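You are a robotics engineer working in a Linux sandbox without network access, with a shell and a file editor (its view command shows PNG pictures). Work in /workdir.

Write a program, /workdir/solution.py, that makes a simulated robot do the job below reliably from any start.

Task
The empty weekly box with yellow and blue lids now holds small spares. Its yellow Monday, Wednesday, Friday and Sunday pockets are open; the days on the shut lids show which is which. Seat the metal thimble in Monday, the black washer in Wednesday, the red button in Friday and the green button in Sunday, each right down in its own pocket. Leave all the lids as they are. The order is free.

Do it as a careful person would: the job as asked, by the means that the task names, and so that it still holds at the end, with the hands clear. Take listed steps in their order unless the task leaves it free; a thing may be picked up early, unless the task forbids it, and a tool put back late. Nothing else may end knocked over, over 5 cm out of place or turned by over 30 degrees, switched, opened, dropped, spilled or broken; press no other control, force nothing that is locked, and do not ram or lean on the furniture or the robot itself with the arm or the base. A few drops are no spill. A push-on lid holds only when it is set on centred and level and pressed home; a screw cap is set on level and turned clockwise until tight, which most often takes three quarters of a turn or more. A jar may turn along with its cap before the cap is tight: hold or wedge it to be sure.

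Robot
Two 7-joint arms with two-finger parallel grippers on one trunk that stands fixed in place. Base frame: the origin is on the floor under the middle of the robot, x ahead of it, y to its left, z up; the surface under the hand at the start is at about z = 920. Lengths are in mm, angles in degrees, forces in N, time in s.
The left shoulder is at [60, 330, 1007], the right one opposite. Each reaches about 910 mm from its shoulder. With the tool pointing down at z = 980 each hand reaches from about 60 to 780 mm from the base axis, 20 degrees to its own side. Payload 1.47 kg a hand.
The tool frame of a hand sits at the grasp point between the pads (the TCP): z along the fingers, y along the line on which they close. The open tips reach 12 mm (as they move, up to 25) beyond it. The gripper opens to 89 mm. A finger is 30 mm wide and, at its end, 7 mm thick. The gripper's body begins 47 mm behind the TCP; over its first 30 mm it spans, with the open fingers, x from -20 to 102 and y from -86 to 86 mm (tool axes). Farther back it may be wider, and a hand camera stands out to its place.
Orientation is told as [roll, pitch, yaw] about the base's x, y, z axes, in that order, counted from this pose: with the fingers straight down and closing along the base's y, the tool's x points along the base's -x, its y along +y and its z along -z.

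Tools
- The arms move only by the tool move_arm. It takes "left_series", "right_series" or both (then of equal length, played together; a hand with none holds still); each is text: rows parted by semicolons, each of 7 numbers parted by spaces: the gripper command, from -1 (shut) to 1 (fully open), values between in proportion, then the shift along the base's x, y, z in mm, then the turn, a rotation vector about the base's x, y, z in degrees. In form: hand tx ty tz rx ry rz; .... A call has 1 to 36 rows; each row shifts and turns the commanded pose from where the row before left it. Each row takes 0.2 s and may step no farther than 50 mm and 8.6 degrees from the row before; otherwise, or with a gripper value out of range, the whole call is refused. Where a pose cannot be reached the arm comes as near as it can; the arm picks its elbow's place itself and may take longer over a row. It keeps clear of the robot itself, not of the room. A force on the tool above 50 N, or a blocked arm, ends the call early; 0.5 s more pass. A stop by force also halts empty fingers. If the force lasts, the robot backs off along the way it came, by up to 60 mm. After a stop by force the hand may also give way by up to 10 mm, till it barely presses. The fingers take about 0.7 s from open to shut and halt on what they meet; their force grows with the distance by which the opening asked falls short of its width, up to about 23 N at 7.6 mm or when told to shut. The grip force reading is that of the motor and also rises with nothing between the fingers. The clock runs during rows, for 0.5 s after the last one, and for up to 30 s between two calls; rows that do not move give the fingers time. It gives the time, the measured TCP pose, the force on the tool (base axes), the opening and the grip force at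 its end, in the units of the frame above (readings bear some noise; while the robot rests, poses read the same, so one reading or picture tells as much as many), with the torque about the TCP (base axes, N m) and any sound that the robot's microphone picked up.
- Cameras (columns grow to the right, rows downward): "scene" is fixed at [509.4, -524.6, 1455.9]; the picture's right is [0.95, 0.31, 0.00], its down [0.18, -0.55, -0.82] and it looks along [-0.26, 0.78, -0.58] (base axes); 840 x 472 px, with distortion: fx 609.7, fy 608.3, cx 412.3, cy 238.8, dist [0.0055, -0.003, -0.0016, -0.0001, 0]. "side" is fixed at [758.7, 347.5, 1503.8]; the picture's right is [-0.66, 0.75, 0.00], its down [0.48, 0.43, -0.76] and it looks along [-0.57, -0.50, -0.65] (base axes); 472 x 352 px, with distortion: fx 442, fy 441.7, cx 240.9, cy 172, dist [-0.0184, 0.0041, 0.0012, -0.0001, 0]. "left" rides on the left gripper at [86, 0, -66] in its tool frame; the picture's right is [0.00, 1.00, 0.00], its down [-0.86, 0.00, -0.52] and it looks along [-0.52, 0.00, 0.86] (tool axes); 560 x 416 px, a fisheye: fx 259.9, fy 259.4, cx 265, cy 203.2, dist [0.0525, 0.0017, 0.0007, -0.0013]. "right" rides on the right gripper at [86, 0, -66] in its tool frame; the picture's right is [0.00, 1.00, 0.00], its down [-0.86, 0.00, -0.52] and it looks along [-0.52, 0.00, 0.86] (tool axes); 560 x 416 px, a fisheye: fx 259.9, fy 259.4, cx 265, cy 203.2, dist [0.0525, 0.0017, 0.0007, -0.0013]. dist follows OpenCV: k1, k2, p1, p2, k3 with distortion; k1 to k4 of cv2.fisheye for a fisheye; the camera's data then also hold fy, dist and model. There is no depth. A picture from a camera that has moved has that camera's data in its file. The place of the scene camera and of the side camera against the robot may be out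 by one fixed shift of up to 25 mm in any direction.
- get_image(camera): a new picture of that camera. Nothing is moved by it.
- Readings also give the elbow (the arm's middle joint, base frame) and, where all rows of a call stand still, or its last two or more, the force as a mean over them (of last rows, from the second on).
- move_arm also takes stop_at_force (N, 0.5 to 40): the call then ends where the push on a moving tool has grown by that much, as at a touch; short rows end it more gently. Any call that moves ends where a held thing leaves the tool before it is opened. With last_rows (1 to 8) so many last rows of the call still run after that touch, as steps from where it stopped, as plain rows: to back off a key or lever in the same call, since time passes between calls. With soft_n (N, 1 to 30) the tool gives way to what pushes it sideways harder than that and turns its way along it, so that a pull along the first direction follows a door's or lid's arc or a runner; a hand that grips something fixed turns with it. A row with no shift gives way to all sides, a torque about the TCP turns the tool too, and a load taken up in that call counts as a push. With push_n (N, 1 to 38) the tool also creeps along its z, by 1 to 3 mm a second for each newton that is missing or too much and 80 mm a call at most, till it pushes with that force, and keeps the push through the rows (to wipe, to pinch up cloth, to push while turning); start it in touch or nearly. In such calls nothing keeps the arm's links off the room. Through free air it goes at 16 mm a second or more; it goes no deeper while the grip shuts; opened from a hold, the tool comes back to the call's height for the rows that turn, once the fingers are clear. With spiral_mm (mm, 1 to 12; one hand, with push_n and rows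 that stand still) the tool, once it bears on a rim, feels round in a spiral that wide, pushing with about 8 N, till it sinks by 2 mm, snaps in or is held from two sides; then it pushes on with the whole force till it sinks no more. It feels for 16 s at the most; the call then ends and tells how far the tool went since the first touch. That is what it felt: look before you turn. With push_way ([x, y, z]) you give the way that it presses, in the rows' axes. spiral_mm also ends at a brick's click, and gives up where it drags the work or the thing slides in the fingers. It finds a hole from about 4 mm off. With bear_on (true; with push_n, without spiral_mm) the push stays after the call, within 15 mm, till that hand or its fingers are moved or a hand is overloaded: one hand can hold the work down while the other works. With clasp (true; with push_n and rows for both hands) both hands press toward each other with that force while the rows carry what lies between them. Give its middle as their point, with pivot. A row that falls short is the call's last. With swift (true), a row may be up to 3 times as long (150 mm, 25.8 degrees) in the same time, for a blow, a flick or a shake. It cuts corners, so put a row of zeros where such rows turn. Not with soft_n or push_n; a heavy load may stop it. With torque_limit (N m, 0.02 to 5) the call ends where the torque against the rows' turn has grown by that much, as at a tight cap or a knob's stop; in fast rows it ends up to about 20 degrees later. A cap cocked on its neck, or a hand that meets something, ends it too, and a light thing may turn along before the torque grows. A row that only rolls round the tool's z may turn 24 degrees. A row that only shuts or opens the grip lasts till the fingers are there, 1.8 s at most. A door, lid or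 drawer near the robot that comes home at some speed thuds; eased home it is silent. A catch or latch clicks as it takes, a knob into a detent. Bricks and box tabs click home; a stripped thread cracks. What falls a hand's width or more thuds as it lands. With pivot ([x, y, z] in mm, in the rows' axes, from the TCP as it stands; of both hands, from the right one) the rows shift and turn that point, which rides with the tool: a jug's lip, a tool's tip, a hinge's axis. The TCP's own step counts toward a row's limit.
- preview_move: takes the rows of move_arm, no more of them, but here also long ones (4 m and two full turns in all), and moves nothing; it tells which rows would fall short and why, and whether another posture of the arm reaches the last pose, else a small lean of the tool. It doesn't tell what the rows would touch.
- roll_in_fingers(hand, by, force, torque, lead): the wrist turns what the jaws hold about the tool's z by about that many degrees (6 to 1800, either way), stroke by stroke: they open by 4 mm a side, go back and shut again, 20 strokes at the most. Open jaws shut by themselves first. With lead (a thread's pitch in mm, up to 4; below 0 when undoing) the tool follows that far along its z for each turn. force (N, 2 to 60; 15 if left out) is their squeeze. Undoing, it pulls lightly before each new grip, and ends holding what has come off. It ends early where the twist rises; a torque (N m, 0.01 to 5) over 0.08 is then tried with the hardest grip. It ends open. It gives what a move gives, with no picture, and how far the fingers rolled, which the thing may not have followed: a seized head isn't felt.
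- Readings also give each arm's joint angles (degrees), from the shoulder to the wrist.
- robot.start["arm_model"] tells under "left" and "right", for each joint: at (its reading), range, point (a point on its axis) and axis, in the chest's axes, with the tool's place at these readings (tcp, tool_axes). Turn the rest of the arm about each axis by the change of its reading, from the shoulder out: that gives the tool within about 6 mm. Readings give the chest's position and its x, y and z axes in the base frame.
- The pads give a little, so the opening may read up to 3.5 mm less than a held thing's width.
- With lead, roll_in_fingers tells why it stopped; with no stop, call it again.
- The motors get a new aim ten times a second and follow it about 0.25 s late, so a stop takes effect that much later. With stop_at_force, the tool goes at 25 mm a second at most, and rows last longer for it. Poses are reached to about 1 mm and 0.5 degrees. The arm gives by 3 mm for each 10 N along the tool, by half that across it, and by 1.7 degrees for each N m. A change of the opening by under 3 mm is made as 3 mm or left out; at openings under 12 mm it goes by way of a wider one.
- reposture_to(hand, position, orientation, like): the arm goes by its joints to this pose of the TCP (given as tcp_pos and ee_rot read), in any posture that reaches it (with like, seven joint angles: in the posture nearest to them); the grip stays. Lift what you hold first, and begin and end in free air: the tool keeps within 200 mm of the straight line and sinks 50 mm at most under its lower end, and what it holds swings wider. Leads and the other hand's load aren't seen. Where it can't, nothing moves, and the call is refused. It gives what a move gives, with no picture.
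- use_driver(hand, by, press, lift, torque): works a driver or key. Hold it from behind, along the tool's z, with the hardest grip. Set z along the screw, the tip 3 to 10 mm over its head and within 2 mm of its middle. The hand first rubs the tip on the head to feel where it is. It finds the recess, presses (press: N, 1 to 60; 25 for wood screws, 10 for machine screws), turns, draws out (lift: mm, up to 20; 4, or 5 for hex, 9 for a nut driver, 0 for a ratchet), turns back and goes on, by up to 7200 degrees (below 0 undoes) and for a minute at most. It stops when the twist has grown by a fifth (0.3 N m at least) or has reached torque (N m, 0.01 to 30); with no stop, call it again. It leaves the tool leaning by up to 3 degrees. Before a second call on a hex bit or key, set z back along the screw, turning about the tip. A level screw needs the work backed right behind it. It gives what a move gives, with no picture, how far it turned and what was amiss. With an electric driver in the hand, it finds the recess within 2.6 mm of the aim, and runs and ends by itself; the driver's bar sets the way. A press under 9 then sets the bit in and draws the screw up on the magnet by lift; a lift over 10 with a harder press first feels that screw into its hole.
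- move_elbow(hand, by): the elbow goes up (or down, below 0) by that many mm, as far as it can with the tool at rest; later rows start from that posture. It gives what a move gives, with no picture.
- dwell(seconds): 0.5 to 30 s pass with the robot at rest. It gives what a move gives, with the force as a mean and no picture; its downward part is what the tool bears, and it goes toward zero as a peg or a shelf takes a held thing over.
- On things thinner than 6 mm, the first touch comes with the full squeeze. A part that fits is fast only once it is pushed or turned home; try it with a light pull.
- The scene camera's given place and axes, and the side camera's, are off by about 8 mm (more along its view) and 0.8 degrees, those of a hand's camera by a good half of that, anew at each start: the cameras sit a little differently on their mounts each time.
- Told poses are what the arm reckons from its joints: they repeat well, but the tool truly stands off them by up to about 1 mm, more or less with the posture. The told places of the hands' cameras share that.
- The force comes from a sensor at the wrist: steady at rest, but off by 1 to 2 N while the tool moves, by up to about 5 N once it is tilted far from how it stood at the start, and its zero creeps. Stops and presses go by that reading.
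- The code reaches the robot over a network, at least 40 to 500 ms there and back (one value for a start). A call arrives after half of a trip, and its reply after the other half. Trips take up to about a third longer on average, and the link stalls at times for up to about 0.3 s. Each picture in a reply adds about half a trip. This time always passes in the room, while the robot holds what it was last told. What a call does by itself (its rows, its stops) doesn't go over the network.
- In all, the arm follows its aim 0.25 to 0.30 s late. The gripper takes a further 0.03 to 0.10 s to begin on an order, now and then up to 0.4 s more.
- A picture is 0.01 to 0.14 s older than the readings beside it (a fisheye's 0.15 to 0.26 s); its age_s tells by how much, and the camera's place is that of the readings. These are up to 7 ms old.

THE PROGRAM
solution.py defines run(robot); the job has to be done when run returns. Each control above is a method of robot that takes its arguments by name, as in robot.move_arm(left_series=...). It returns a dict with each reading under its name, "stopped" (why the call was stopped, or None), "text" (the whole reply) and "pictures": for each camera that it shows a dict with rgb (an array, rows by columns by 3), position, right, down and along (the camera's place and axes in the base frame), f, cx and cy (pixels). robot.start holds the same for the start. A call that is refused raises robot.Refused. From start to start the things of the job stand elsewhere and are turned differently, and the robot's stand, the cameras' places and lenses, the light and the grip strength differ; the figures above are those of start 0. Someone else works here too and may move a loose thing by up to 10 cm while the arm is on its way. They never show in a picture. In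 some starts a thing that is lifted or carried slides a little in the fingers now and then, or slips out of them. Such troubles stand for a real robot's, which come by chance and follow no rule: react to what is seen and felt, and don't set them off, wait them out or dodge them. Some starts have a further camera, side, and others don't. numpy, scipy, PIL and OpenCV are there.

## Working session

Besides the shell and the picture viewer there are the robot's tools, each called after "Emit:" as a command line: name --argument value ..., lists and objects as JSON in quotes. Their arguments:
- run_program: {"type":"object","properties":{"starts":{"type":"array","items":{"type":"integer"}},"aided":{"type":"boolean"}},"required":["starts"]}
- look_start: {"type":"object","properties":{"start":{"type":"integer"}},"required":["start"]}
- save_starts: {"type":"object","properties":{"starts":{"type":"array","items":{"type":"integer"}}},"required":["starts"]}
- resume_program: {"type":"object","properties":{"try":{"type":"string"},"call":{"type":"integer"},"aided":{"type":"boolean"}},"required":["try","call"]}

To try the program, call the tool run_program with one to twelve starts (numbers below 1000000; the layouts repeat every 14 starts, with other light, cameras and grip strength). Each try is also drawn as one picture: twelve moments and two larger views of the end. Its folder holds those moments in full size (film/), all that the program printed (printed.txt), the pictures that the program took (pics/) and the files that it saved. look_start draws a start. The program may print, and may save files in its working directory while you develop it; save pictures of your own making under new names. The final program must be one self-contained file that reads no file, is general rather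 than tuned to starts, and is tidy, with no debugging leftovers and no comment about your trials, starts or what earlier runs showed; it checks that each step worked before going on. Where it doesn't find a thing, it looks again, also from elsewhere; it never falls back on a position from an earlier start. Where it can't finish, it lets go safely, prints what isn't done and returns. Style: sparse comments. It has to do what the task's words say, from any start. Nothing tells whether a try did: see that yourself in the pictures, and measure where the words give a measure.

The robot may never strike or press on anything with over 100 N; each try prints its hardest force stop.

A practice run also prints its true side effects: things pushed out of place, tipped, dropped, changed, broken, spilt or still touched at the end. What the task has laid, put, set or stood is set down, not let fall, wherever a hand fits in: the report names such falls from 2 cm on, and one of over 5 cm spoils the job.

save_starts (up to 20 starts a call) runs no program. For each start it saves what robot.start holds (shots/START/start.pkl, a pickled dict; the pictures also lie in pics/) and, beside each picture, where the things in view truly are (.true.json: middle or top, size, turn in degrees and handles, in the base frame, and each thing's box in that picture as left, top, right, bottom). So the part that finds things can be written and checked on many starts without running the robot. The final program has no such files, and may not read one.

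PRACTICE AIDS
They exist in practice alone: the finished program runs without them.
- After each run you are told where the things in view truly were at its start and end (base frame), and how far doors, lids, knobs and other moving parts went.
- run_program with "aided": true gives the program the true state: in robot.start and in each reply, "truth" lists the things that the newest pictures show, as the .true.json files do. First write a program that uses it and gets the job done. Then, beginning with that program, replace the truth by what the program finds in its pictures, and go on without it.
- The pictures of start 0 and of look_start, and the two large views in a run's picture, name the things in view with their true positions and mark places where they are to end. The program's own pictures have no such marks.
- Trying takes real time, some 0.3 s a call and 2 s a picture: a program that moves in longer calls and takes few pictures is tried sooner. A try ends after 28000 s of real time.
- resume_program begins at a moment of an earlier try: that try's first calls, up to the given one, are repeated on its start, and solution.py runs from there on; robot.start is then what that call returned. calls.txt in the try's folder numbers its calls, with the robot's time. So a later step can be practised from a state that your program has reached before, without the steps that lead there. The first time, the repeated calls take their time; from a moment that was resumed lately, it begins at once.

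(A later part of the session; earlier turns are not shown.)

View /tmp/m_scene0.png

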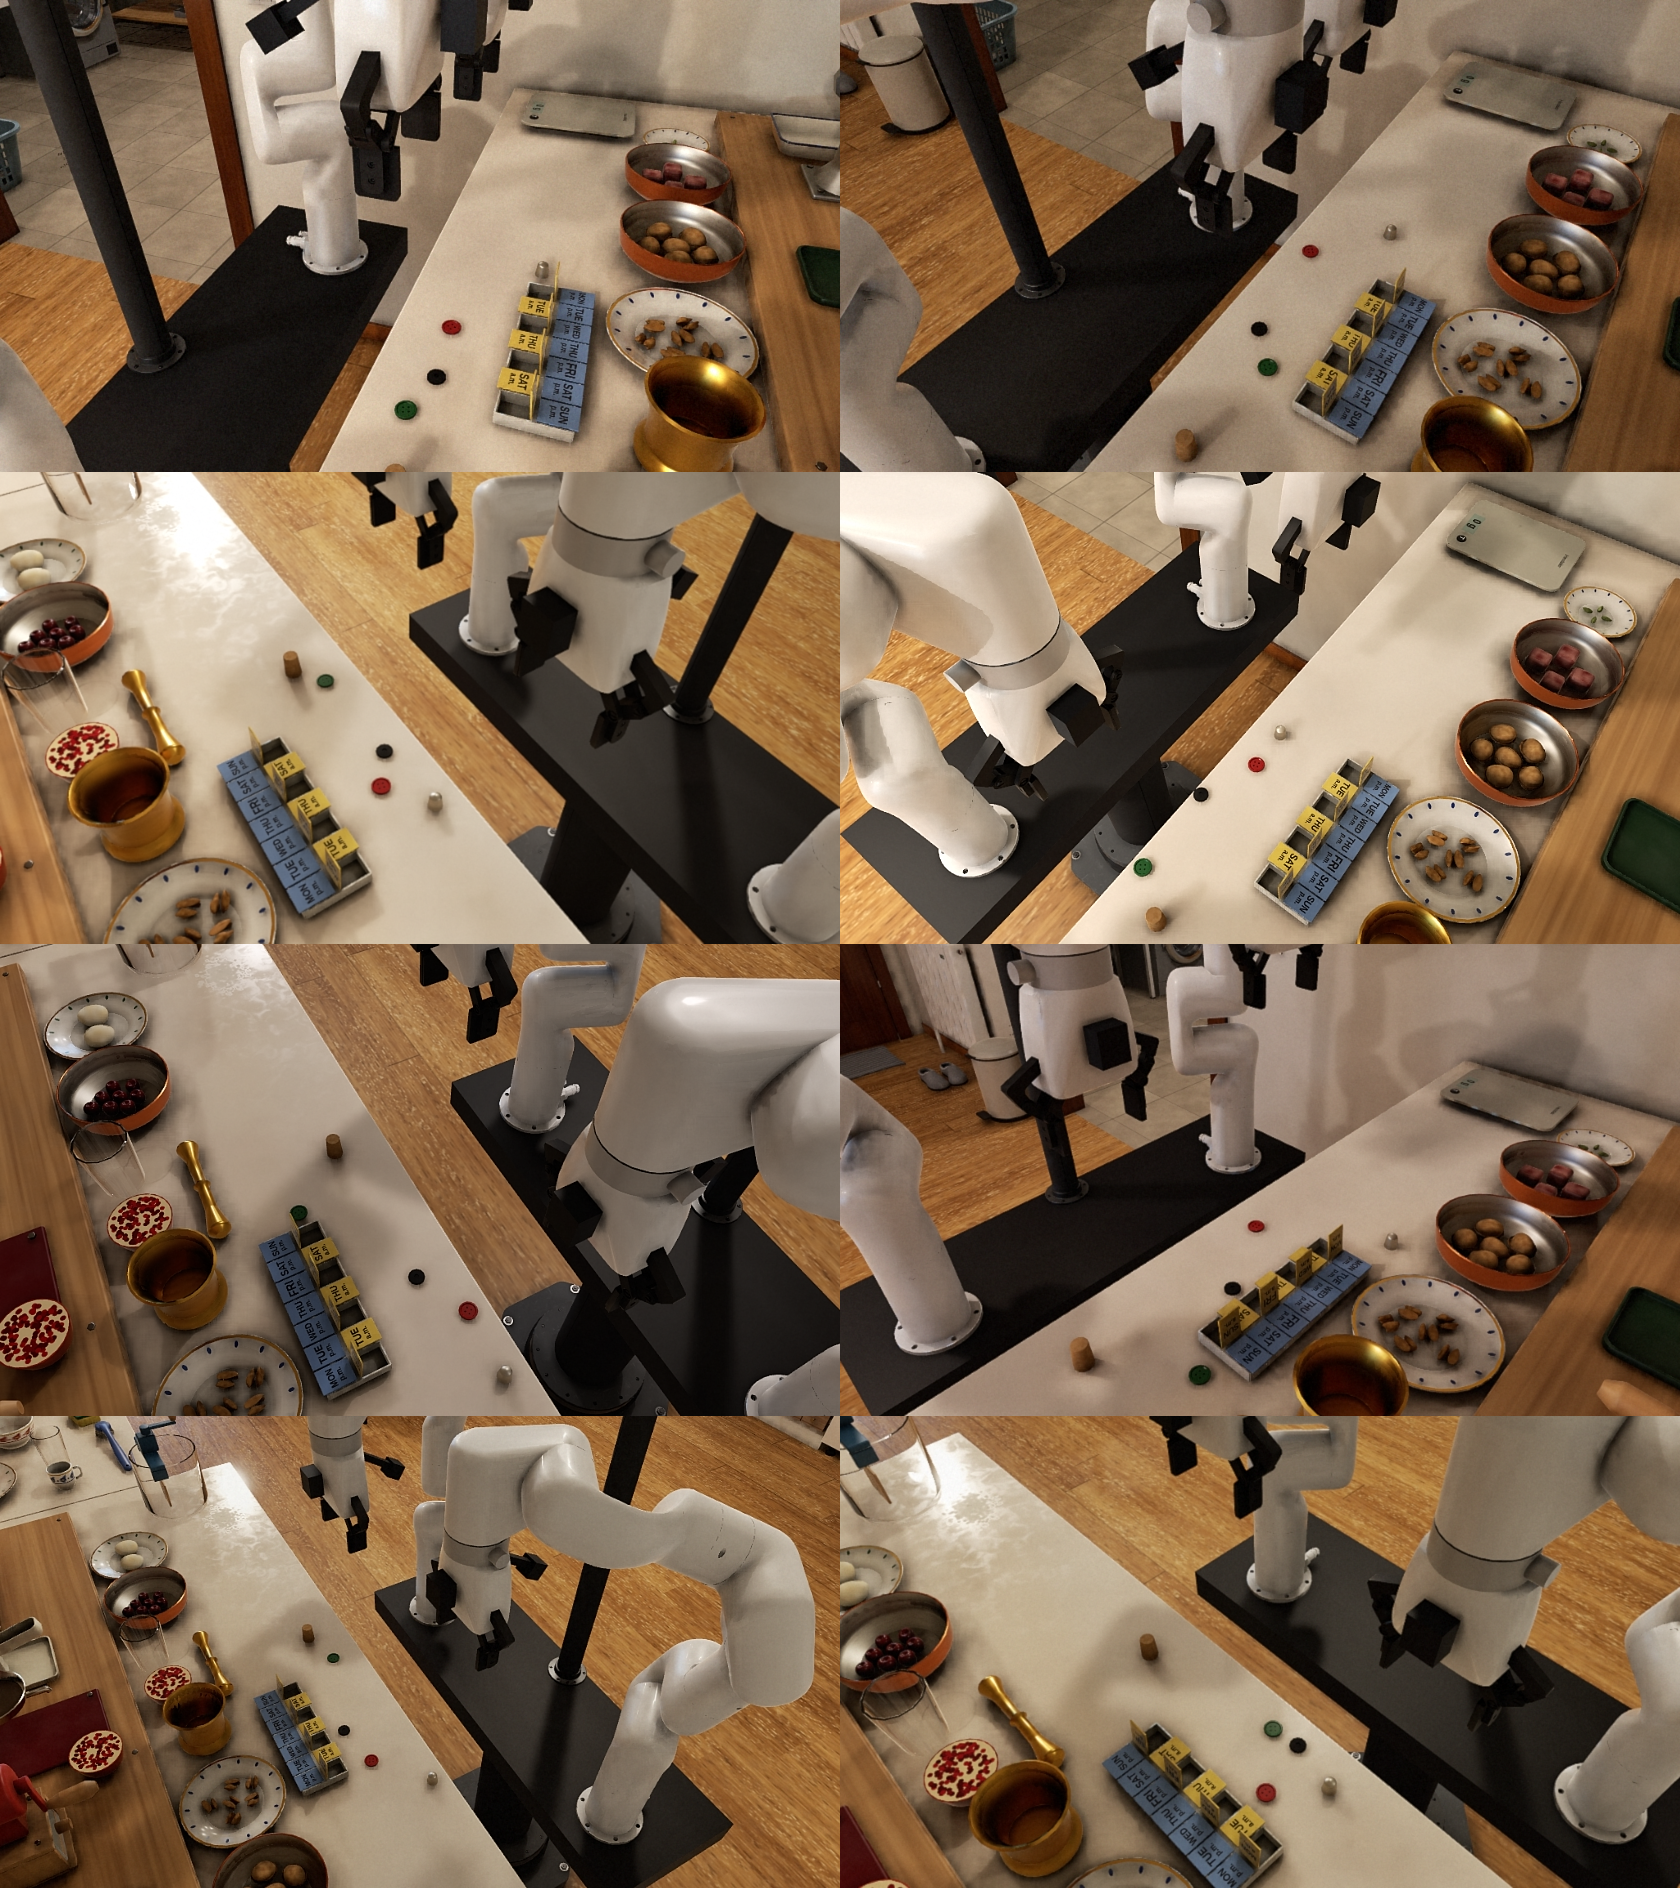

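View /tmp/m_scene1.png

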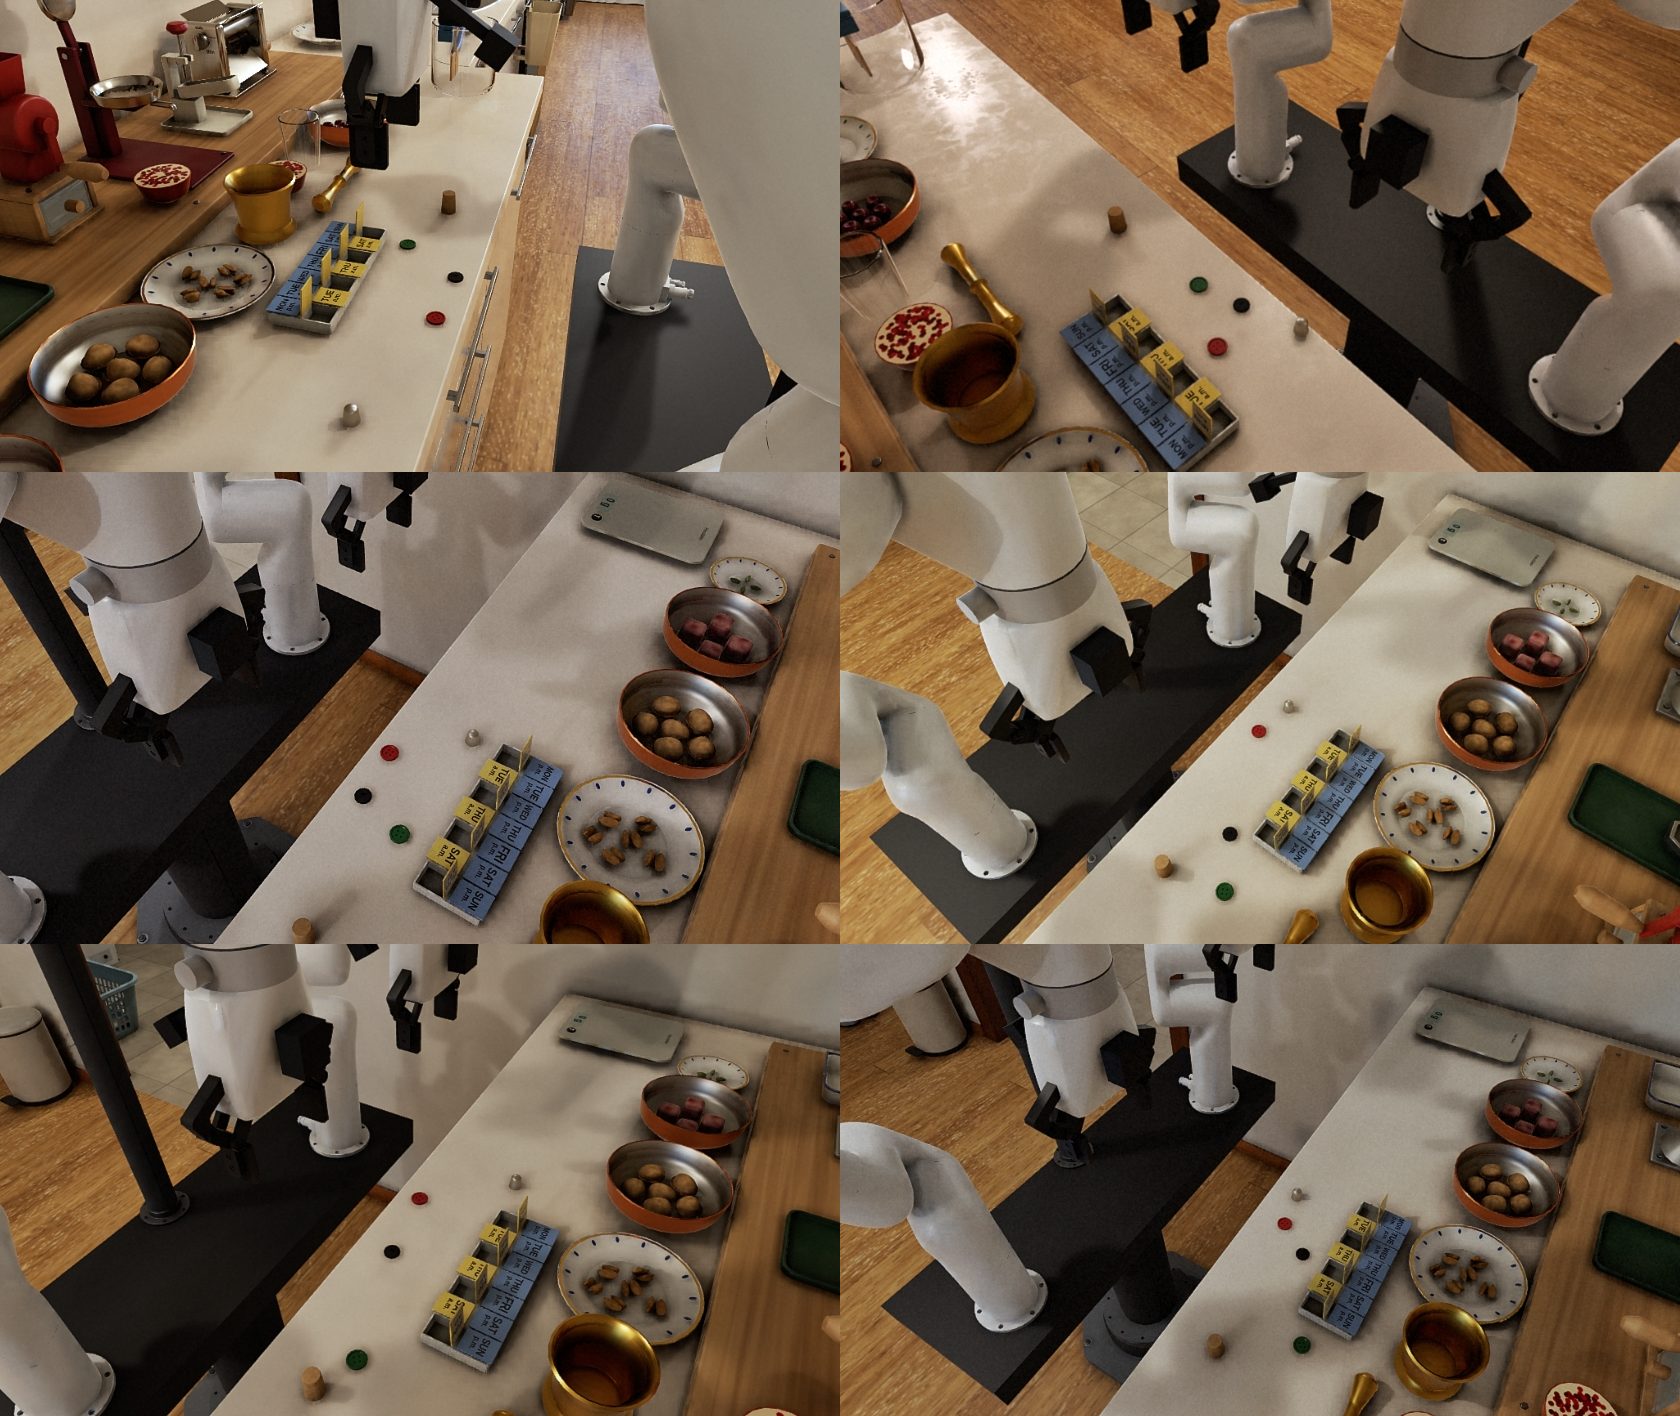

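View /tmp/m_right0.png

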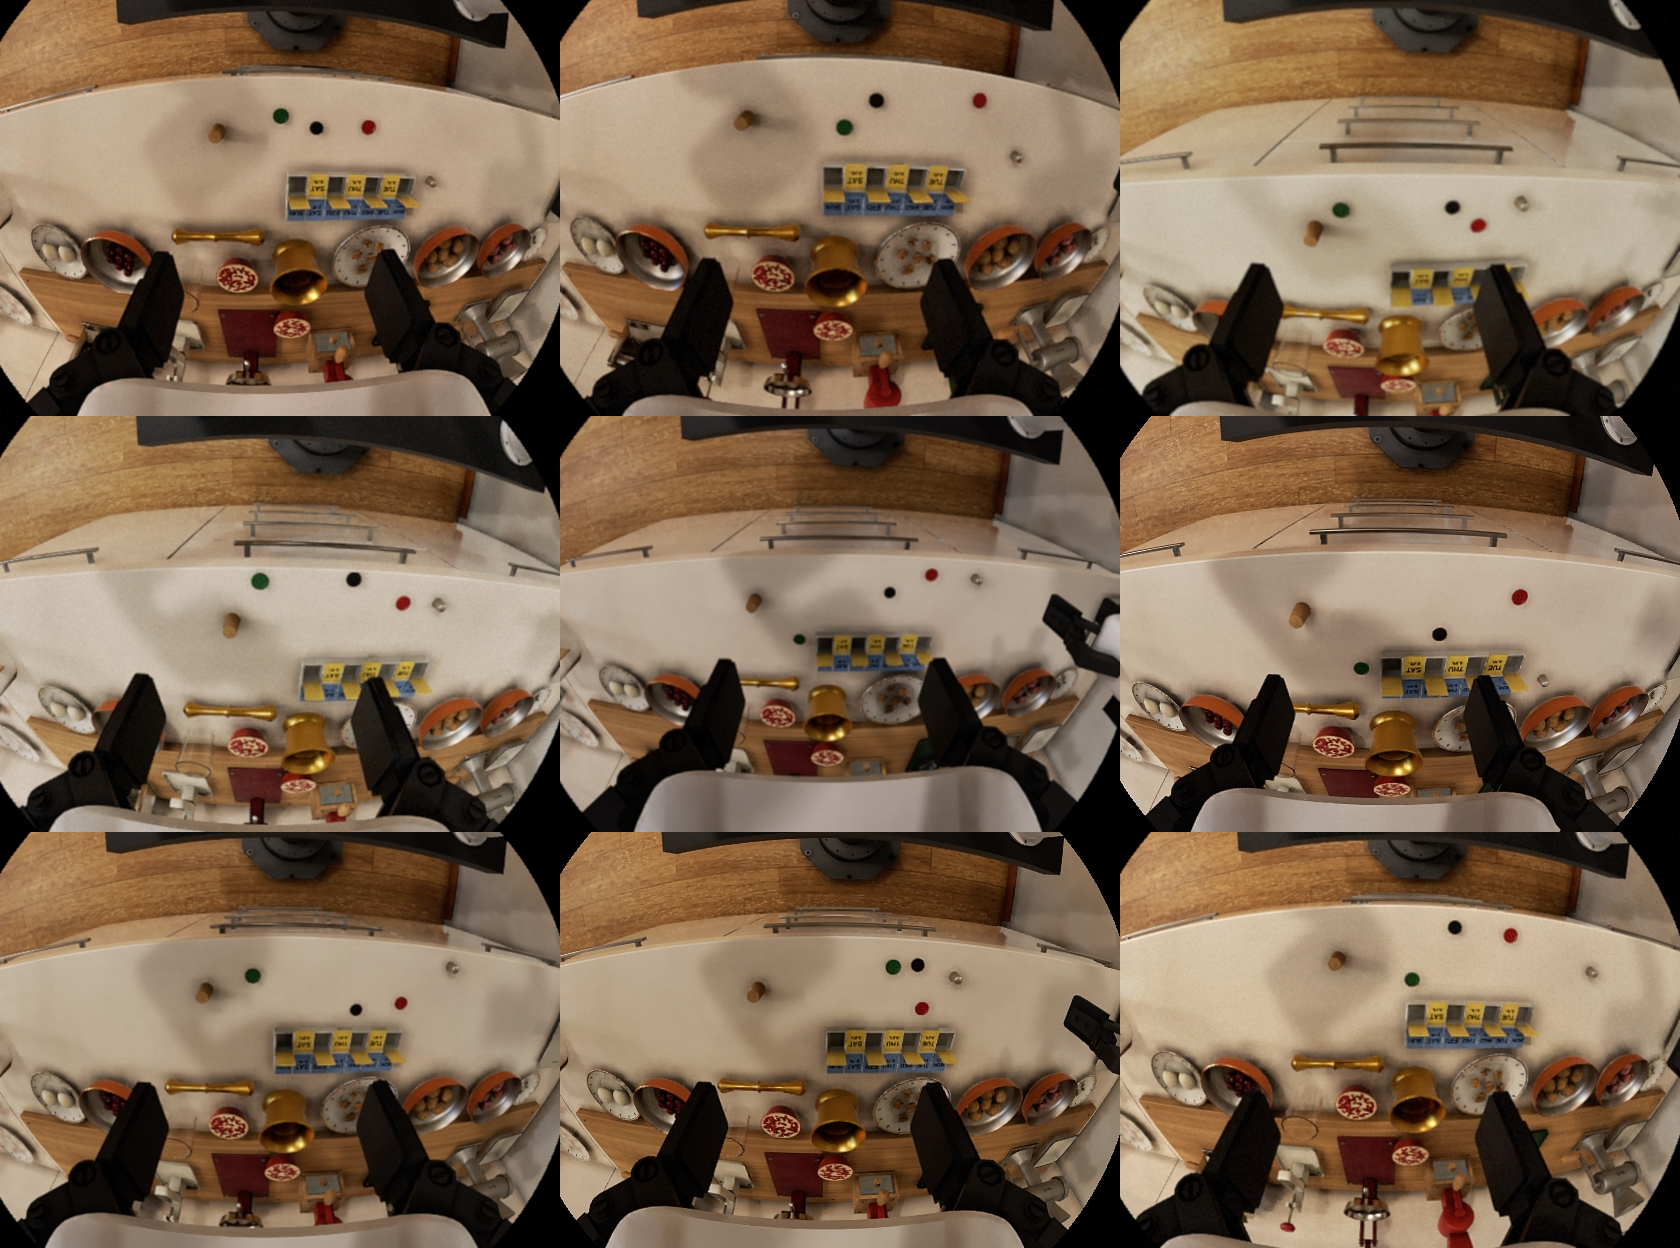

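```bash
cd /workdir; python3 - <<'E'
from PIL import Image
im=Image.open('shots/2/pics/000_scene.png').crop((190,210,470,460)).resize((1120,1000),Image.LANCZOS); im.save('/tmp/a.png')
E
```

```text
(no output)
```

View /tmp/a.png

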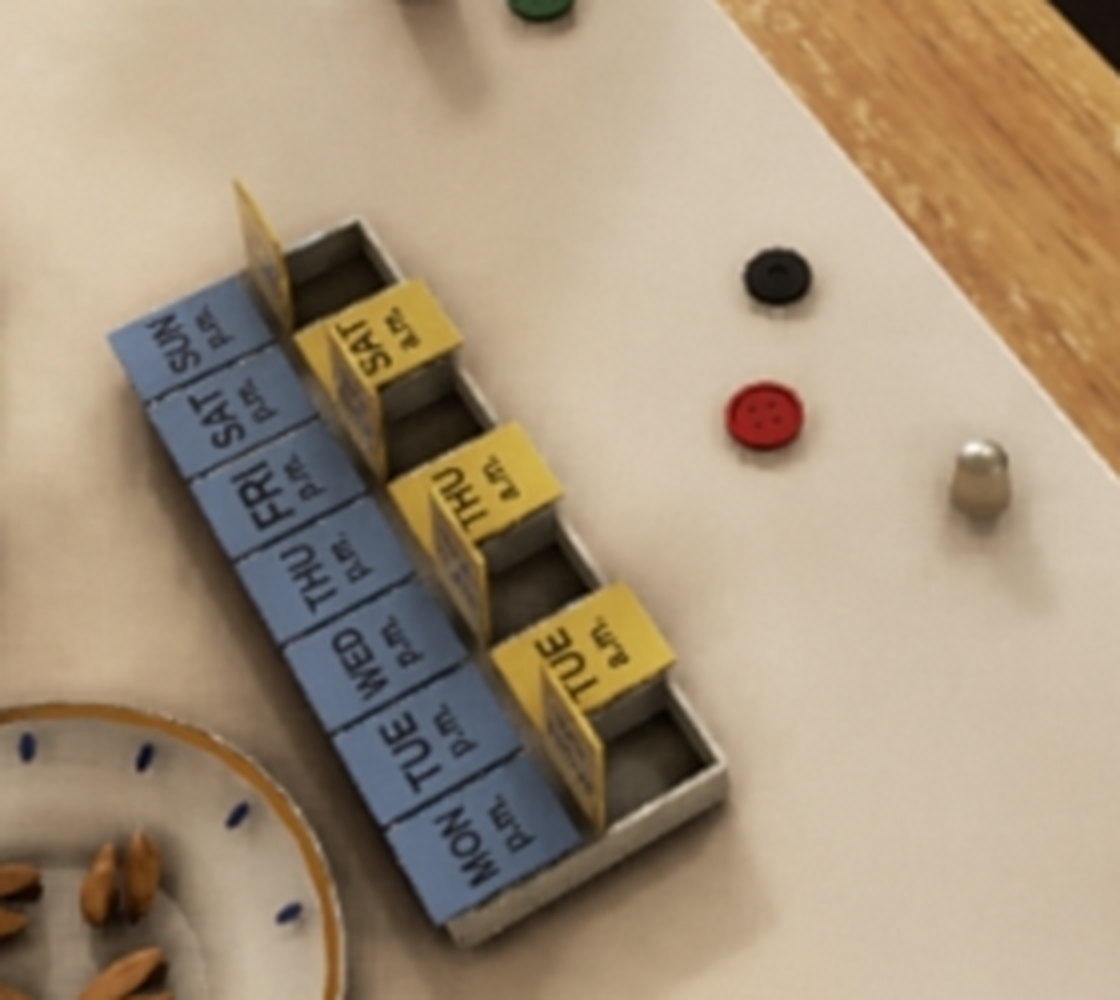

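```bash
cd /workdir; cat > solution.py <<'E'
import numpy as np, pickle, math
from scipy.spatial.transform import Rotation as Rot

LOG=[]
class R:
    def __init__(s, robot):
        s.r=robot; s.last=robot.start; s.g={'left':1.0,'right':1.0}; s.truth={}
        s.note(robot.start,'start')
    def note(s,rep,tag):
        s.last=rep
        for t in rep.get('truth',[]) if isinstance(rep.get('truth'),list) else rep.get('truth',{}).get('things',[]): s.truth[t['name']]=t
        LOG.append((tag,dict(rep)))
        h='right'
        print(tag, rep.get('time_s'), rep.get(h+'_tcp_pos'), rep.get(h+'_ee_rot'), 'F',rep.get(h+'_force'),'w',rep.get(h+'_width'),rep.get(h+'_finger_force'),rep['stopped'],list(rep.get('pictures',{})))
    def go(s,h,p=None,yaw=None,w=None,step=40,tag='go',still=0,**kw):
        p0=np.array(s.last[h+'_tcp_pos']); R0=Rot.from_euler('xyz',s.last[h+'_ee_rot'],degrees=True)
        p=p0 if p is None else np.array(p,float)
        rv=np.zeros(3) if yaw is None else (Rot.from_euler('z',yaw,degrees=True)*R0.inv()).as_rotvec(degrees=True)
        if w is not None: s.g[h]=w/88.8*2-1
        d=p-p0
        n=max(1,math.ceil(np.linalg.norm(d)/step),math.ceil(np.linalg.norm(rv)/8))
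        rows=[[s.g[h],*(d/n),*(rv/n)]]*n+[[s.g[h],0,0,0,0,0,0]]*still
        rep=s.r.move_arm(**{h+'_series':';'.join(' '.join('%.4f'%v for v in r) for r in rows)},**kw)
        print('   want',p.round(2))
        s.note(rep,tag); return rep
    def pic(s,h,tag):
        rep=s.r.get_image(camera=h)
        print(tag,'keys',[k for k in rep]) if tag=='first' else None
        LOG.append((tag,dict(rep)))

def run(robot):
    r=R(robot)
    print(type(robot.start['truth']))
    try:
        r.go('left',[300,380,1200],0)
        print(r.last['text'])
        T=r.truth
        c=np.array(T['friday morning cell']['top'])
        r.go('right',[c[0],c[1]+32,1100],0,still=2); r.pic('right','first')
        r.go('right',[c[0],c[1]+32,1040],0,w=40,still=2)
        b=np.array(T['red coat button']['centre'])
        r.go('right',[b[0]-6,b[1],990],0,still=2)
        r.go('right',[b[0]-6,b[1],952],0,still=2)
        r.go('right',[b[0]-6,b[1],940],0,step=2,stop_at_force=3,tag='touch')
        print(r.last['text'])
        r.note(robot.dwell(seconds=0.5),'dwell')
        p=np.array(r.last['right_tcp_pos'])
        r.go('right',p+[0,0,0.7],0,still=2)
        r.go('right',None,None,w=15,tag='close')
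        r.go('right',[b[0]-6,b[1],972],0,still=2,tag='lift')
        r.go('right',[c[0]-40,c[1],972],0,still=2,tag='front')
        r.go('right',[c[0]-7,c[1],968],0,still=2,tag='over')
        r.go('right',[c[0]-7,c[1],960],0,step=1,stop_at_force=2,tag='touch')
        p=np.array(r.last['right_tcp_pos'])
        r.go('right',p+[0,0,0.7],0,still=2)
        r.go('right',None,None,w=33,tag='open')
        r.go('right',[c[0]-12,c[1],1010],0,still=2,tag='up')
        r.go('right',[c[0]+40,c[1],1030],0,w=88.8,still=2,tag='look')
        print(r.truth['red coat button'])
    finally:
        pickle.dump(LOG,open('log.pkl','wb'))
E
```

```text
(no output)
```

Emit:
run_program --starts '[0]' --aided true

```text
start 0: the program ran to its end; ended at 24 s after 18 calls; force stops 0; side effects: none; picture: runs/002_start0/film.png
truly, at the start (base frame, mm): thimble middle [462.0, 157.0, 930.0], turned 177.0 degrees; monday morning cell top [469.0, 96.0, 922.0], turned -90.0 degrees; tap washer middle [376.0, -70.0, 922.0], turned -59.0 degrees; wednesday morning cell top [469.0, 32.0, 922.0], turned -90.0 degrees; red coat button middle [371.0, 14.0, 922.0], turned -44.0 degrees; friday morning cell top [469.0, -32.0, 922.0], turned -90.0 degrees; green coat button middle [358.0, -125.0, 922.0], turned -71.0 degrees; sunday morning cell top [469.0, -96.0, 922.0], turned -90.0 degrees; monday morning lid middle [485.0, 96.0, 960.0], turned to 85.0 degrees (shut 0.0, open 85.0); tuesday morning lid middle [467.0, 64.0, 939.0], turned to -0.0 degrees (shut 0.0, open 85.0); wednesday morning lid middle [485.0, 32.0, 960.0], turned to 85.0 degrees (shut 0.0, open 85.0); monday evening lid middle [514.0, 96.0, 939.0], turned to -0.0 degrees (shut 0.0, open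 85.0); sunday morning lid middle [485.0, -96.0, 960.0], turned to 85.0 degrees (shut 0.0, open 85.0); bottle cork middle [380.0, -220.0, 937.0], turned -90.0 degrees; tuesday evening lid middle [514.0, 64.0, 939.0], turned to -0.0 degrees (shut 0.0, open 85.0); thursday morning lid middle [467.0, 0.0, 939.0], turned to -0.0 degrees (shut 0.0, open 85.0)
truly, at the end (base frame, mm): thimble middle [462.0, 157.0, 930.0], turned 177.0 degrees; monday morning cell top [469.0, 96.0, 922.0], turned -90.0 degrees; tap washer middle [376.0, -70.0, 922.0], turned -59.0 degrees; wednesday morning cell top [469.0, 32.0, 922.0], turned -90.0 degrees; red coat button middle [469.0, -33.0, 924.0], turned -44.0 degrees; friday morning cell top [469.0, -32.0, 922.0], turned -90.0 degrees; green coat button middle [358.0, -125.0, 922.0], turned -71.0 degrees; sunday morning cell top [469.0, -96.0, 922.0], turned -90.0 degrees; friday morning lid middle [485.0, -32.0, 960.0], turned to 85.0 degrees (shut 0.0, open 85.0); friday evening lid middle [514.0, -32.0, 939.0], turned to -0.0 degrees (shut 0.0, open 85.0); thursday evening lid middle [514.0, 0.0, 939.0], turned to -0.0 degrees (shut 0.0, open 85.0); saturday evening lid middle [514.0, -64.0, 939.0], turned to -0.0 degrees (shut 0.0, open 85.0); wednesday morning lid middle [485.0, 32.0, 960.0], turned to 85.0 degrees (shut 0.0, open 85.0); sunday morning lid middle [485.0, -96.0, 960.0], turned to 85.0 degrees (shut 0.0, open 85.0); thursday morning lid middle [467.0, 0.0, 939.0], turned to -0.0 degrees (shut 0.0, open 85.0); saturday morning lid middle [467.0, -64.0, 939.0], turned to -0.0 degrees (shut 0.0, open 85.0)
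truly, parts that move: monday morning lid turns from 0 (shut) to 85 (open) degrees: 85 at the start, 85 to 85 on the way, 85 at the end; tuesday morning lid turns from 0 (shut) to 85 (open) degrees: -0 at the start, -0 to -0 on the way, -0 at the end; wednesday morning lid turns from 0 (shut) to 85 (open) degrees: 85 at the start, 85 to 85 on the way, 85 at the end; monday evening lid turns from 0 (shut) to 85 (open) degrees: -0 at the start, -0 to -0 on the way, -0 at the end; sunday morning lid turns from 0 (shut) to 85 (open) degrees: 85 at the start, 85 to 85 on the way, 85 at the end; tuesday evening lid turns from 0 (shut) to 85 (open) degrees: -0 at the start, -0 to -0 on the way, -0 at the end; thursday morning lid turns from 0 (shut) to 85 (open) degrees: -0 at the start, -0 to -0 on the way, -0 at the end; friday morning lid turns from 0 (shut) to 85 (open) degrees: 85 at the start, 85 to 85 on the way, 85 at the end
as asked; the commanded pose now lies on the row's line, as far along as the tool got []
time_s: 9.9
left_tcp_pos: [300.1, 379.8, 1199.6]
left_ee_rot: [0.0, 0.0, -0.1]
left_force: [-0.1, 0.0, 0.0]
left_wrist_torque: [0.0, -0.01, 0.0]
left_width: 88.8
left_finger_force: 0.1
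left_joint angles: [46.8, -46.8, -25.8, 108.7, -20.3, 113.8, -160.1]
left_elbow: [-48.1, 478.1, 1242.0]
right_tcp_pos: [365.2, 14.3, 944.1]
right_ee_rot: [0.0, 0.0, 0.0]
right_force: [0.2, 0.0, 0.8]
right_wrist_torque: [0.0, 0.02, 0.01]
right_width: 40.5
right_finger_force: 0.2
right_joint angles: [64.9, -0.4, -16.4, 121.3, -0.1, 59.1, -131.4]
right_elbow: [93.8, -292.1, 1300.0]
right joints allow a turn about the tool's z of: [300.0, -40.0]
chest position: [0.1, -0.1, 1007.0]
chest axes: [[1.0, 0.0, 0.0], [0.0, 1.0, 0.0], [0.0, 0.0, 1.0]]
stopped in row 6 (right hand): the force on the tool changed by as much as was asked; the commanded pose now lies on the row's line, as far along as the tool got
dwell 11.0 [365.2, 14.3, 944.1] [0.0, 0.0, 0.0] F [0.1, 0.1, 0.2] w 40.5 0.1 None []
   want [365.2  14.3 944.8]
go 12.2 [365.0, 14.6, 945.1] [0.0, 0.0, 0.0] F [0.0, -0.2, 0.2] w 40.5 0.0 None []
   want [365.   14.6 945.1]
close 13.2 [365.0, 14.6, 945.1] [0.0, 0.0, 0.0] F [-0.1, -0.1, 0.1] w 24.4 18.1 None []
   want [365.  14. 972.]
lift 14.3 [364.9, 12.8, 971.5] [0.0, 0.0, 0.0] F [0.1, -0.3, 0.0] w 24.4 22.9 None []
   want [429. -32. 972.]
front 15.7 [428.8, -31.5, 972.1] [0.0, 0.0, 0.0] F [0.0, -0.1, -0.1] w 24.4 22.4 None []
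   want [462. -32. 968.]
over 16.9 [462.3, -31.7, 967.5] [0.0, 0.0, 0.0] F [-0.1, -0.2, 0.0] w 24.4 22.7 None []
   want [462. -32. 960.]
touch 18.7 [462.5, -31.3, 965.0] [0.1, 0.0, 0.0] F [0.0, 0.4, 1.3] w 24.4 22.5 stopped in row 6 (right hand): the force on the tool changed by as much as was asked; the commanded pose now lies on the row's line, as far along as the tool got []
   want [462.5 -31.3 965.7]
go 19.9 [462.1, -31.6, 964.8] [0.0, 0.1, 0.0] F [-0.3, -0.2, -0.1] w 24.4 22.4 None []
   want [462.1 -31.6 964.8]
open 20.9 [462.1, -31.6, 964.8] [0.0, 0.1, 0.0] F [0.0, 0.0, 0.3] w 33.1 0.0 None []
   want [ 457.  -32. 1010.]
up 22.3 [456.8, -32.6, 1010.5] [0.0, 0.1, 0.0] F [0.0, 0.1, 0.3] w 33.1 0.0 None []
   want [ 509.  -32. 1030.]
look 23.6 [509.1, -31.3, 1029.7] [0.0, 0.0, 0.0] F [-0.2, -0.2, 0.2] w 88.8 0.2 None []
{'name': 'red coat button', 'centre': [469.0, -33.0, 924.0], 'size': [25.0, 25.0, 4.0], 'yaw': -44.0, 'tilt': 0, 'foot_top_z': [922.0, 926.0]}
```

```bash
cd /workdir; ls -R runs/002_start0 | head -60; head -20 runs/002_start0/printed.txt; cat runs/002_start0/calls.txt | cut -c1-200
```

```text
runs/002_start0:
calls.txt
film
film.png
log.pkl
pics
printed.txt
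solution.py

runs/002_start0/film:
00_0s.png
01_0s.png
02_5s.png
03_5s.png
04_11s.png
05_11s.png
06_17s.png
07_17s.png
08_22s.png
09_22s.png
10_24s.png
11_24s.png

runs/002_start0/pics:
000_left.json
000_left.png
000_right.json
000_right.png
000_scene.json
000_scene.png
000_side.json
000_side.png
003_right.json
003_right.png
start 0.0 [363.7, -144.5, 1239.0] [0.0, 0.0, 0.0] F [0.0, 0.0, 0.0] w 88.8 0.1 None ['scene', 'right', 'left', 'side']
<class 'list'>
   want [ 300.  380. 1200.]
go 1.8 [363.7, -144.7, 1239.0] [0.0, 0.0, 0.0] F [-0.2, 0.0, 0.0] w 88.8 0.1 None []
time_s: 1.8
left_tcp_pos: [299.9, 380.3, 1199.8]
left_ee_rot: [-0.2, -0.1, -0.1]
left_force: [-0.1, -0.5, -0.2]
left_wrist_torque: [0.06, -0.02, 0.0]
left_width: 88.8
left_finger_force: 0.2
left_joint angles: [46.7, -47.0, -25.9, 108.7, -20.3, 113.7, -160.2]
left_elbow: [-48.1, 478.0, 1241.1]
right_tcp_pos: [363.7, -144.7, 1239.0]
right_ee_rot: [0.0, 0.0, 0.0]
right_force: [-0.2, 0.0, 0.0]
right_wrist_torque: [0.0, -0.03, 0.0]
right_width: 88.8
right_finger_force: 0.1
right_joint angles: [62.7, -15.8, -23.3, 85.5, -6.5, 108.9, -141.9]
1 1.8 s move_arm
2 4.0 s move_arm
3 4.0 s get_image
4 5.4 s move_arm
5 7.0 s move_arm
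6 8.2 s move_arm
7 9.9 s move_arm
8 11.0 s dwell
9 12.2 s move_arm
10 13.2 s move_arm
11 14.3 s move_arm
12 15.7 s move_arm
13 16.9 s move_arm
14 18.7 s move_arm
15 19.9 s move_arm
16 20.9 s move_arm
17 22.3 s move_arm
18 23.6 s move_arm
```

View /workdir/runs/002_start0/film.png

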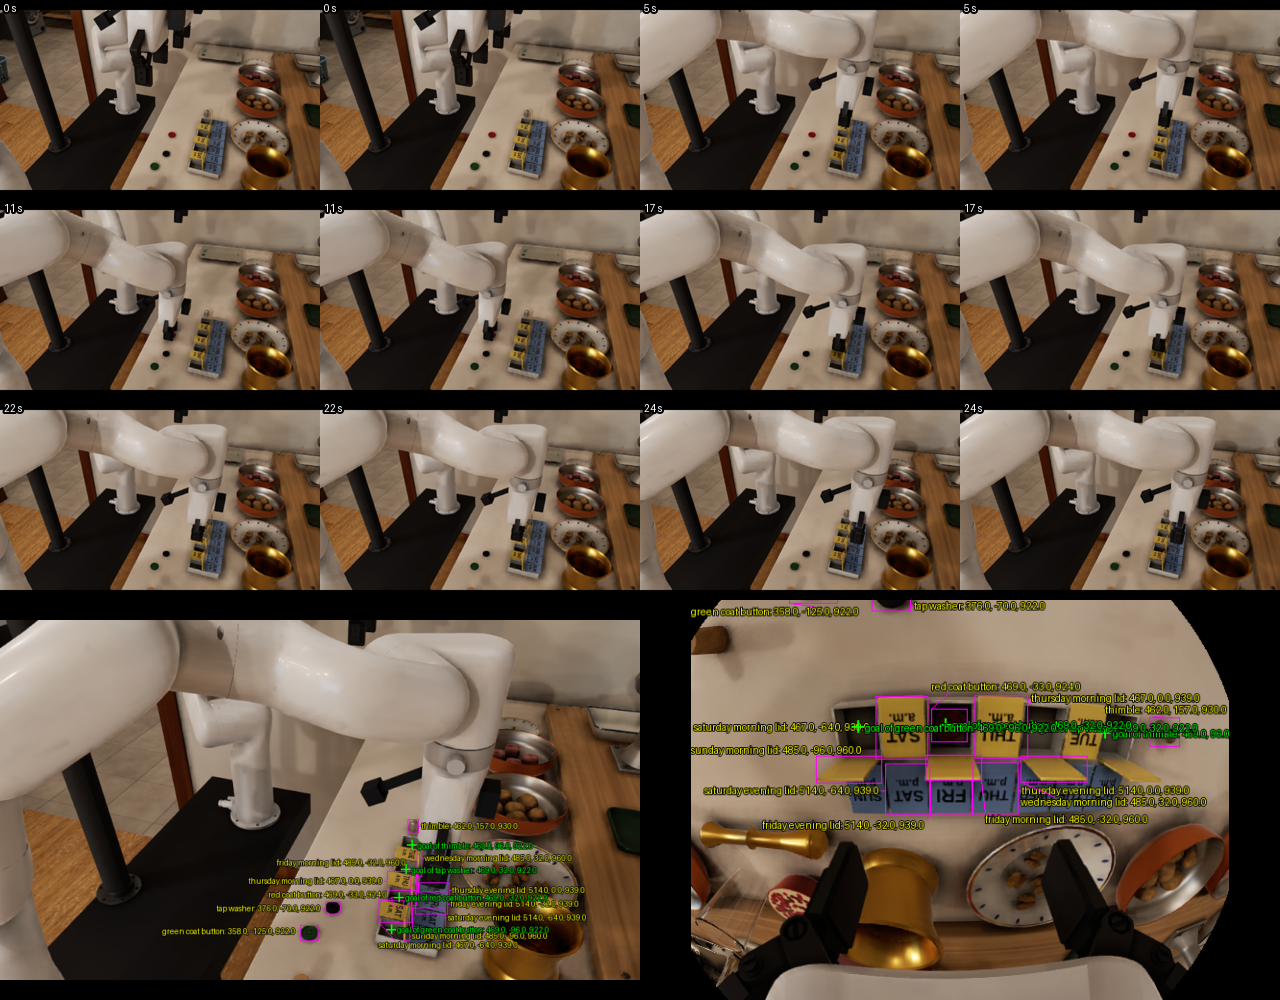

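```bash
cd /workdir; mkdir -p dev; cat > dev/gather.py <<'E'
import numpy as np, pickle, math
from scipy.spatial.transform import Rotation as Rot

LOG=[]
class R:
    def __init__(s, robot):
        s.r=robot; s.last=robot.start; s.g={'left':1.0,'right':1.0}; s.truth={}
        s.cmd={h:np.array(robot.start[h+'_tcp_pos']) for h in s.g}
        s.rot={h:Rot.from_euler('xyz',robot.start[h+'_ee_rot'],degrees=True) for h in s.g}
        s.note(robot.start,'start','right')
    def note(s,rep,tag,h):
        s.last=rep
        for t in rep.get('truth',[]): s.truth[t['name']]=t
        LOG.append((tag,h,dict(rep),dict(s.truth)))
        print(tag,h, rep.get('time_s'), rep.get(h+'_tcp_pos'),'err',(np.array(rep[h+'_tcp_pos'])-s.cmd[h]).round(1), rep.get(h+'_ee_rot'), 'F',rep.get(h+'_force'),'w',rep.get(h+'_width'),rep.get(h+'_finger_force'),(rep['stopped'] or '')[:60],list(rep.get('pictures',{})))
    def go(s,h,p=None,yaw=None,w=None,step=40,tag='go',still=0,pitch=0,**kw):
        p0=s.cmd[h]; R0=s.rot[h]
        p=p0 if p is None else np.array(p,float)
        R1=R0 if yaw is None else Rot.from_euler('xyz',[0,pitch,yaw],degrees=True)
        rv=(R1*R0.inv()).as_rotvec(degrees=True)
        if w is not None: s.g[h]=w/88.8*2-1
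        d=p-p0
        n=max(1,math.ceil(np.linalg.norm(d)/step),math.ceil(np.linalg.norm(rv)/8))
        rows=[[s.g[h],*(d/n),*(rv/n)]]*n+[[s.g[h],0,0,0,0,0,0]]*still
        rep=s.r.move_arm(**{h+'_series':';'.join(' '.join('%.4f'%v for v in r) for r in rows)},**kw)
        s.cmd[h]=p; s.rot[h]=R1
        if rep['stopped'] and np.linalg.norm(d)>0:
            u=d/np.linalg.norm(d); s.cmd[h]=p0+u*((np.array(rep[h+'_tcp_pos'])-p0)@u)
        s.note(rep,tag,h); return rep
    def pic(s,h,tag):
        s.note(s.r.get_image(camera=h),'pic_'+tag,h)

JOB=[('thimble','monday'),('tap washer','wednesday'),('red coat button','friday'),('green coat button','sunday')]
def run(robot):
    r=R(robot)
    try:
        T=r.truth
        for h,other,sg,jobs in (('left','right',1,JOB[:2]),('right','left',-1,JOB[2:])):
            r.go(other,[300,-sg*380,1200],0,w=88.8)
            c=(np.array(T['friday morning cell']['top'])+T['wednesday morning cell']['top'])/2
            r.go(h,[c[0]-30,c[1]+sg*30,1130],0,still=2); r.pic(h,'survey')
            r.go(h,[c[0]-10,c[1]+sg*30,1030],0,still=2); r.pic(h,'cal')
            r.go(h,[c[0]-10,c[1]+sg*30,1030],35,still=2); r.pic(h,'cal')
            r.go(h,[c[0]-10,c[1]+sg*30,1030],-35,still=2); r.pic(h,'cal')
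            r.go(h,[c[0]-10,c[1]+sg*30,1030],0,w=40)
            if h=='left':
                for d in ([0,.3,0],[0,.3,0],[0,.3,0],[0,.3,0],[0,-.3,0],[0,-.3,0],[0,-.3,0],[0,-.3,0],[0,0,0],[0,0,-3],[0,0,3],[.5,0,0],[.5,0,0],[-.5,0,0],[-.5,0,0],[0,0,0]):
                    r.go(h,r.cmd[h]+d,tag='tiny '+str(d))
            for name,day in jobs:
                b=np.array(T[name]['centre']); c=np.array(T[day+' morning cell']['top'])
                r.go(h,[b[0]-6,b[1],1020],0,w=40,still=2); r.pic(h,'hover')
                b=np.array(T[name]['centre'])
                r.go(h,[b[0]-6,b[1],975],0,still=2); r.pic(h,'low')
                b=np.array(T[name]['centre'])
                r.go(h,[b[0]-6,b[1],948],0,step=15)
                r.go(h,[b[0]-6,b[1],940],0,step=1,stop_at_force=2.5,tag='touch')
                up=7 if name=='thimble' else 0.7
                r.go(h,r.cmd[h]+[0,0,up],0,still=1); r.pic(h,'around')
                r.go(h,w=5,tag='close')
                r.go(h,r.cmd[h]+[0,0,6],0,still=2,tag='lift'); r.pic(h,'held')
                z=969+(up-0.7)
                r.go(h,[r.cmd[h][0],r.cmd[h][1],z],tag='lift')
                r.go(h,[c[0]-55,r.cmd[h][1],z],tag='carry')
                r.go(h,[c[0]-55,c[1],z],0,still=2,tag='front'); r.pic(h,'front')
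                r.go(h,[c[0]-7,c[1],z],0,still=2,step=20,tag='over'); r.pic(h,'over')
                if r.last[h+'_width']<10: print('LOST'); r.go(h,r.cmd[h]+[-30,0,0]);r.go(h,r.cmd[h]+[0,0,60],w=40); r.pic(h,'lost'); continue
                r.go(h,[c[0]-7,c[1],960],0,step=1,stop_at_force=2,tag='touch')
                r.go(h,r.cmd[h]+[0,0,0.5],0,still=1); r.pic(h,'down')
                r.go(h,w=r.last[h+'_width']+7,tag='open'); r.pic(h,'open')
                r.go(h,r.cmd[h]+[-5,0,55],0,tag='up')
                r.go(h,[c[0]+50,c[1],1025],0,w=88.8,still=2,tag='look'); r.pic(h,'check')
                print(r.truth[name])
            r.go(h,r.cmd[h]+[0,0,80])
    finally:
        pickle.dump(LOG,open('log.pkl','wb'))
E
cp dev/gather.py solution.py
```

```text
(no output)
```

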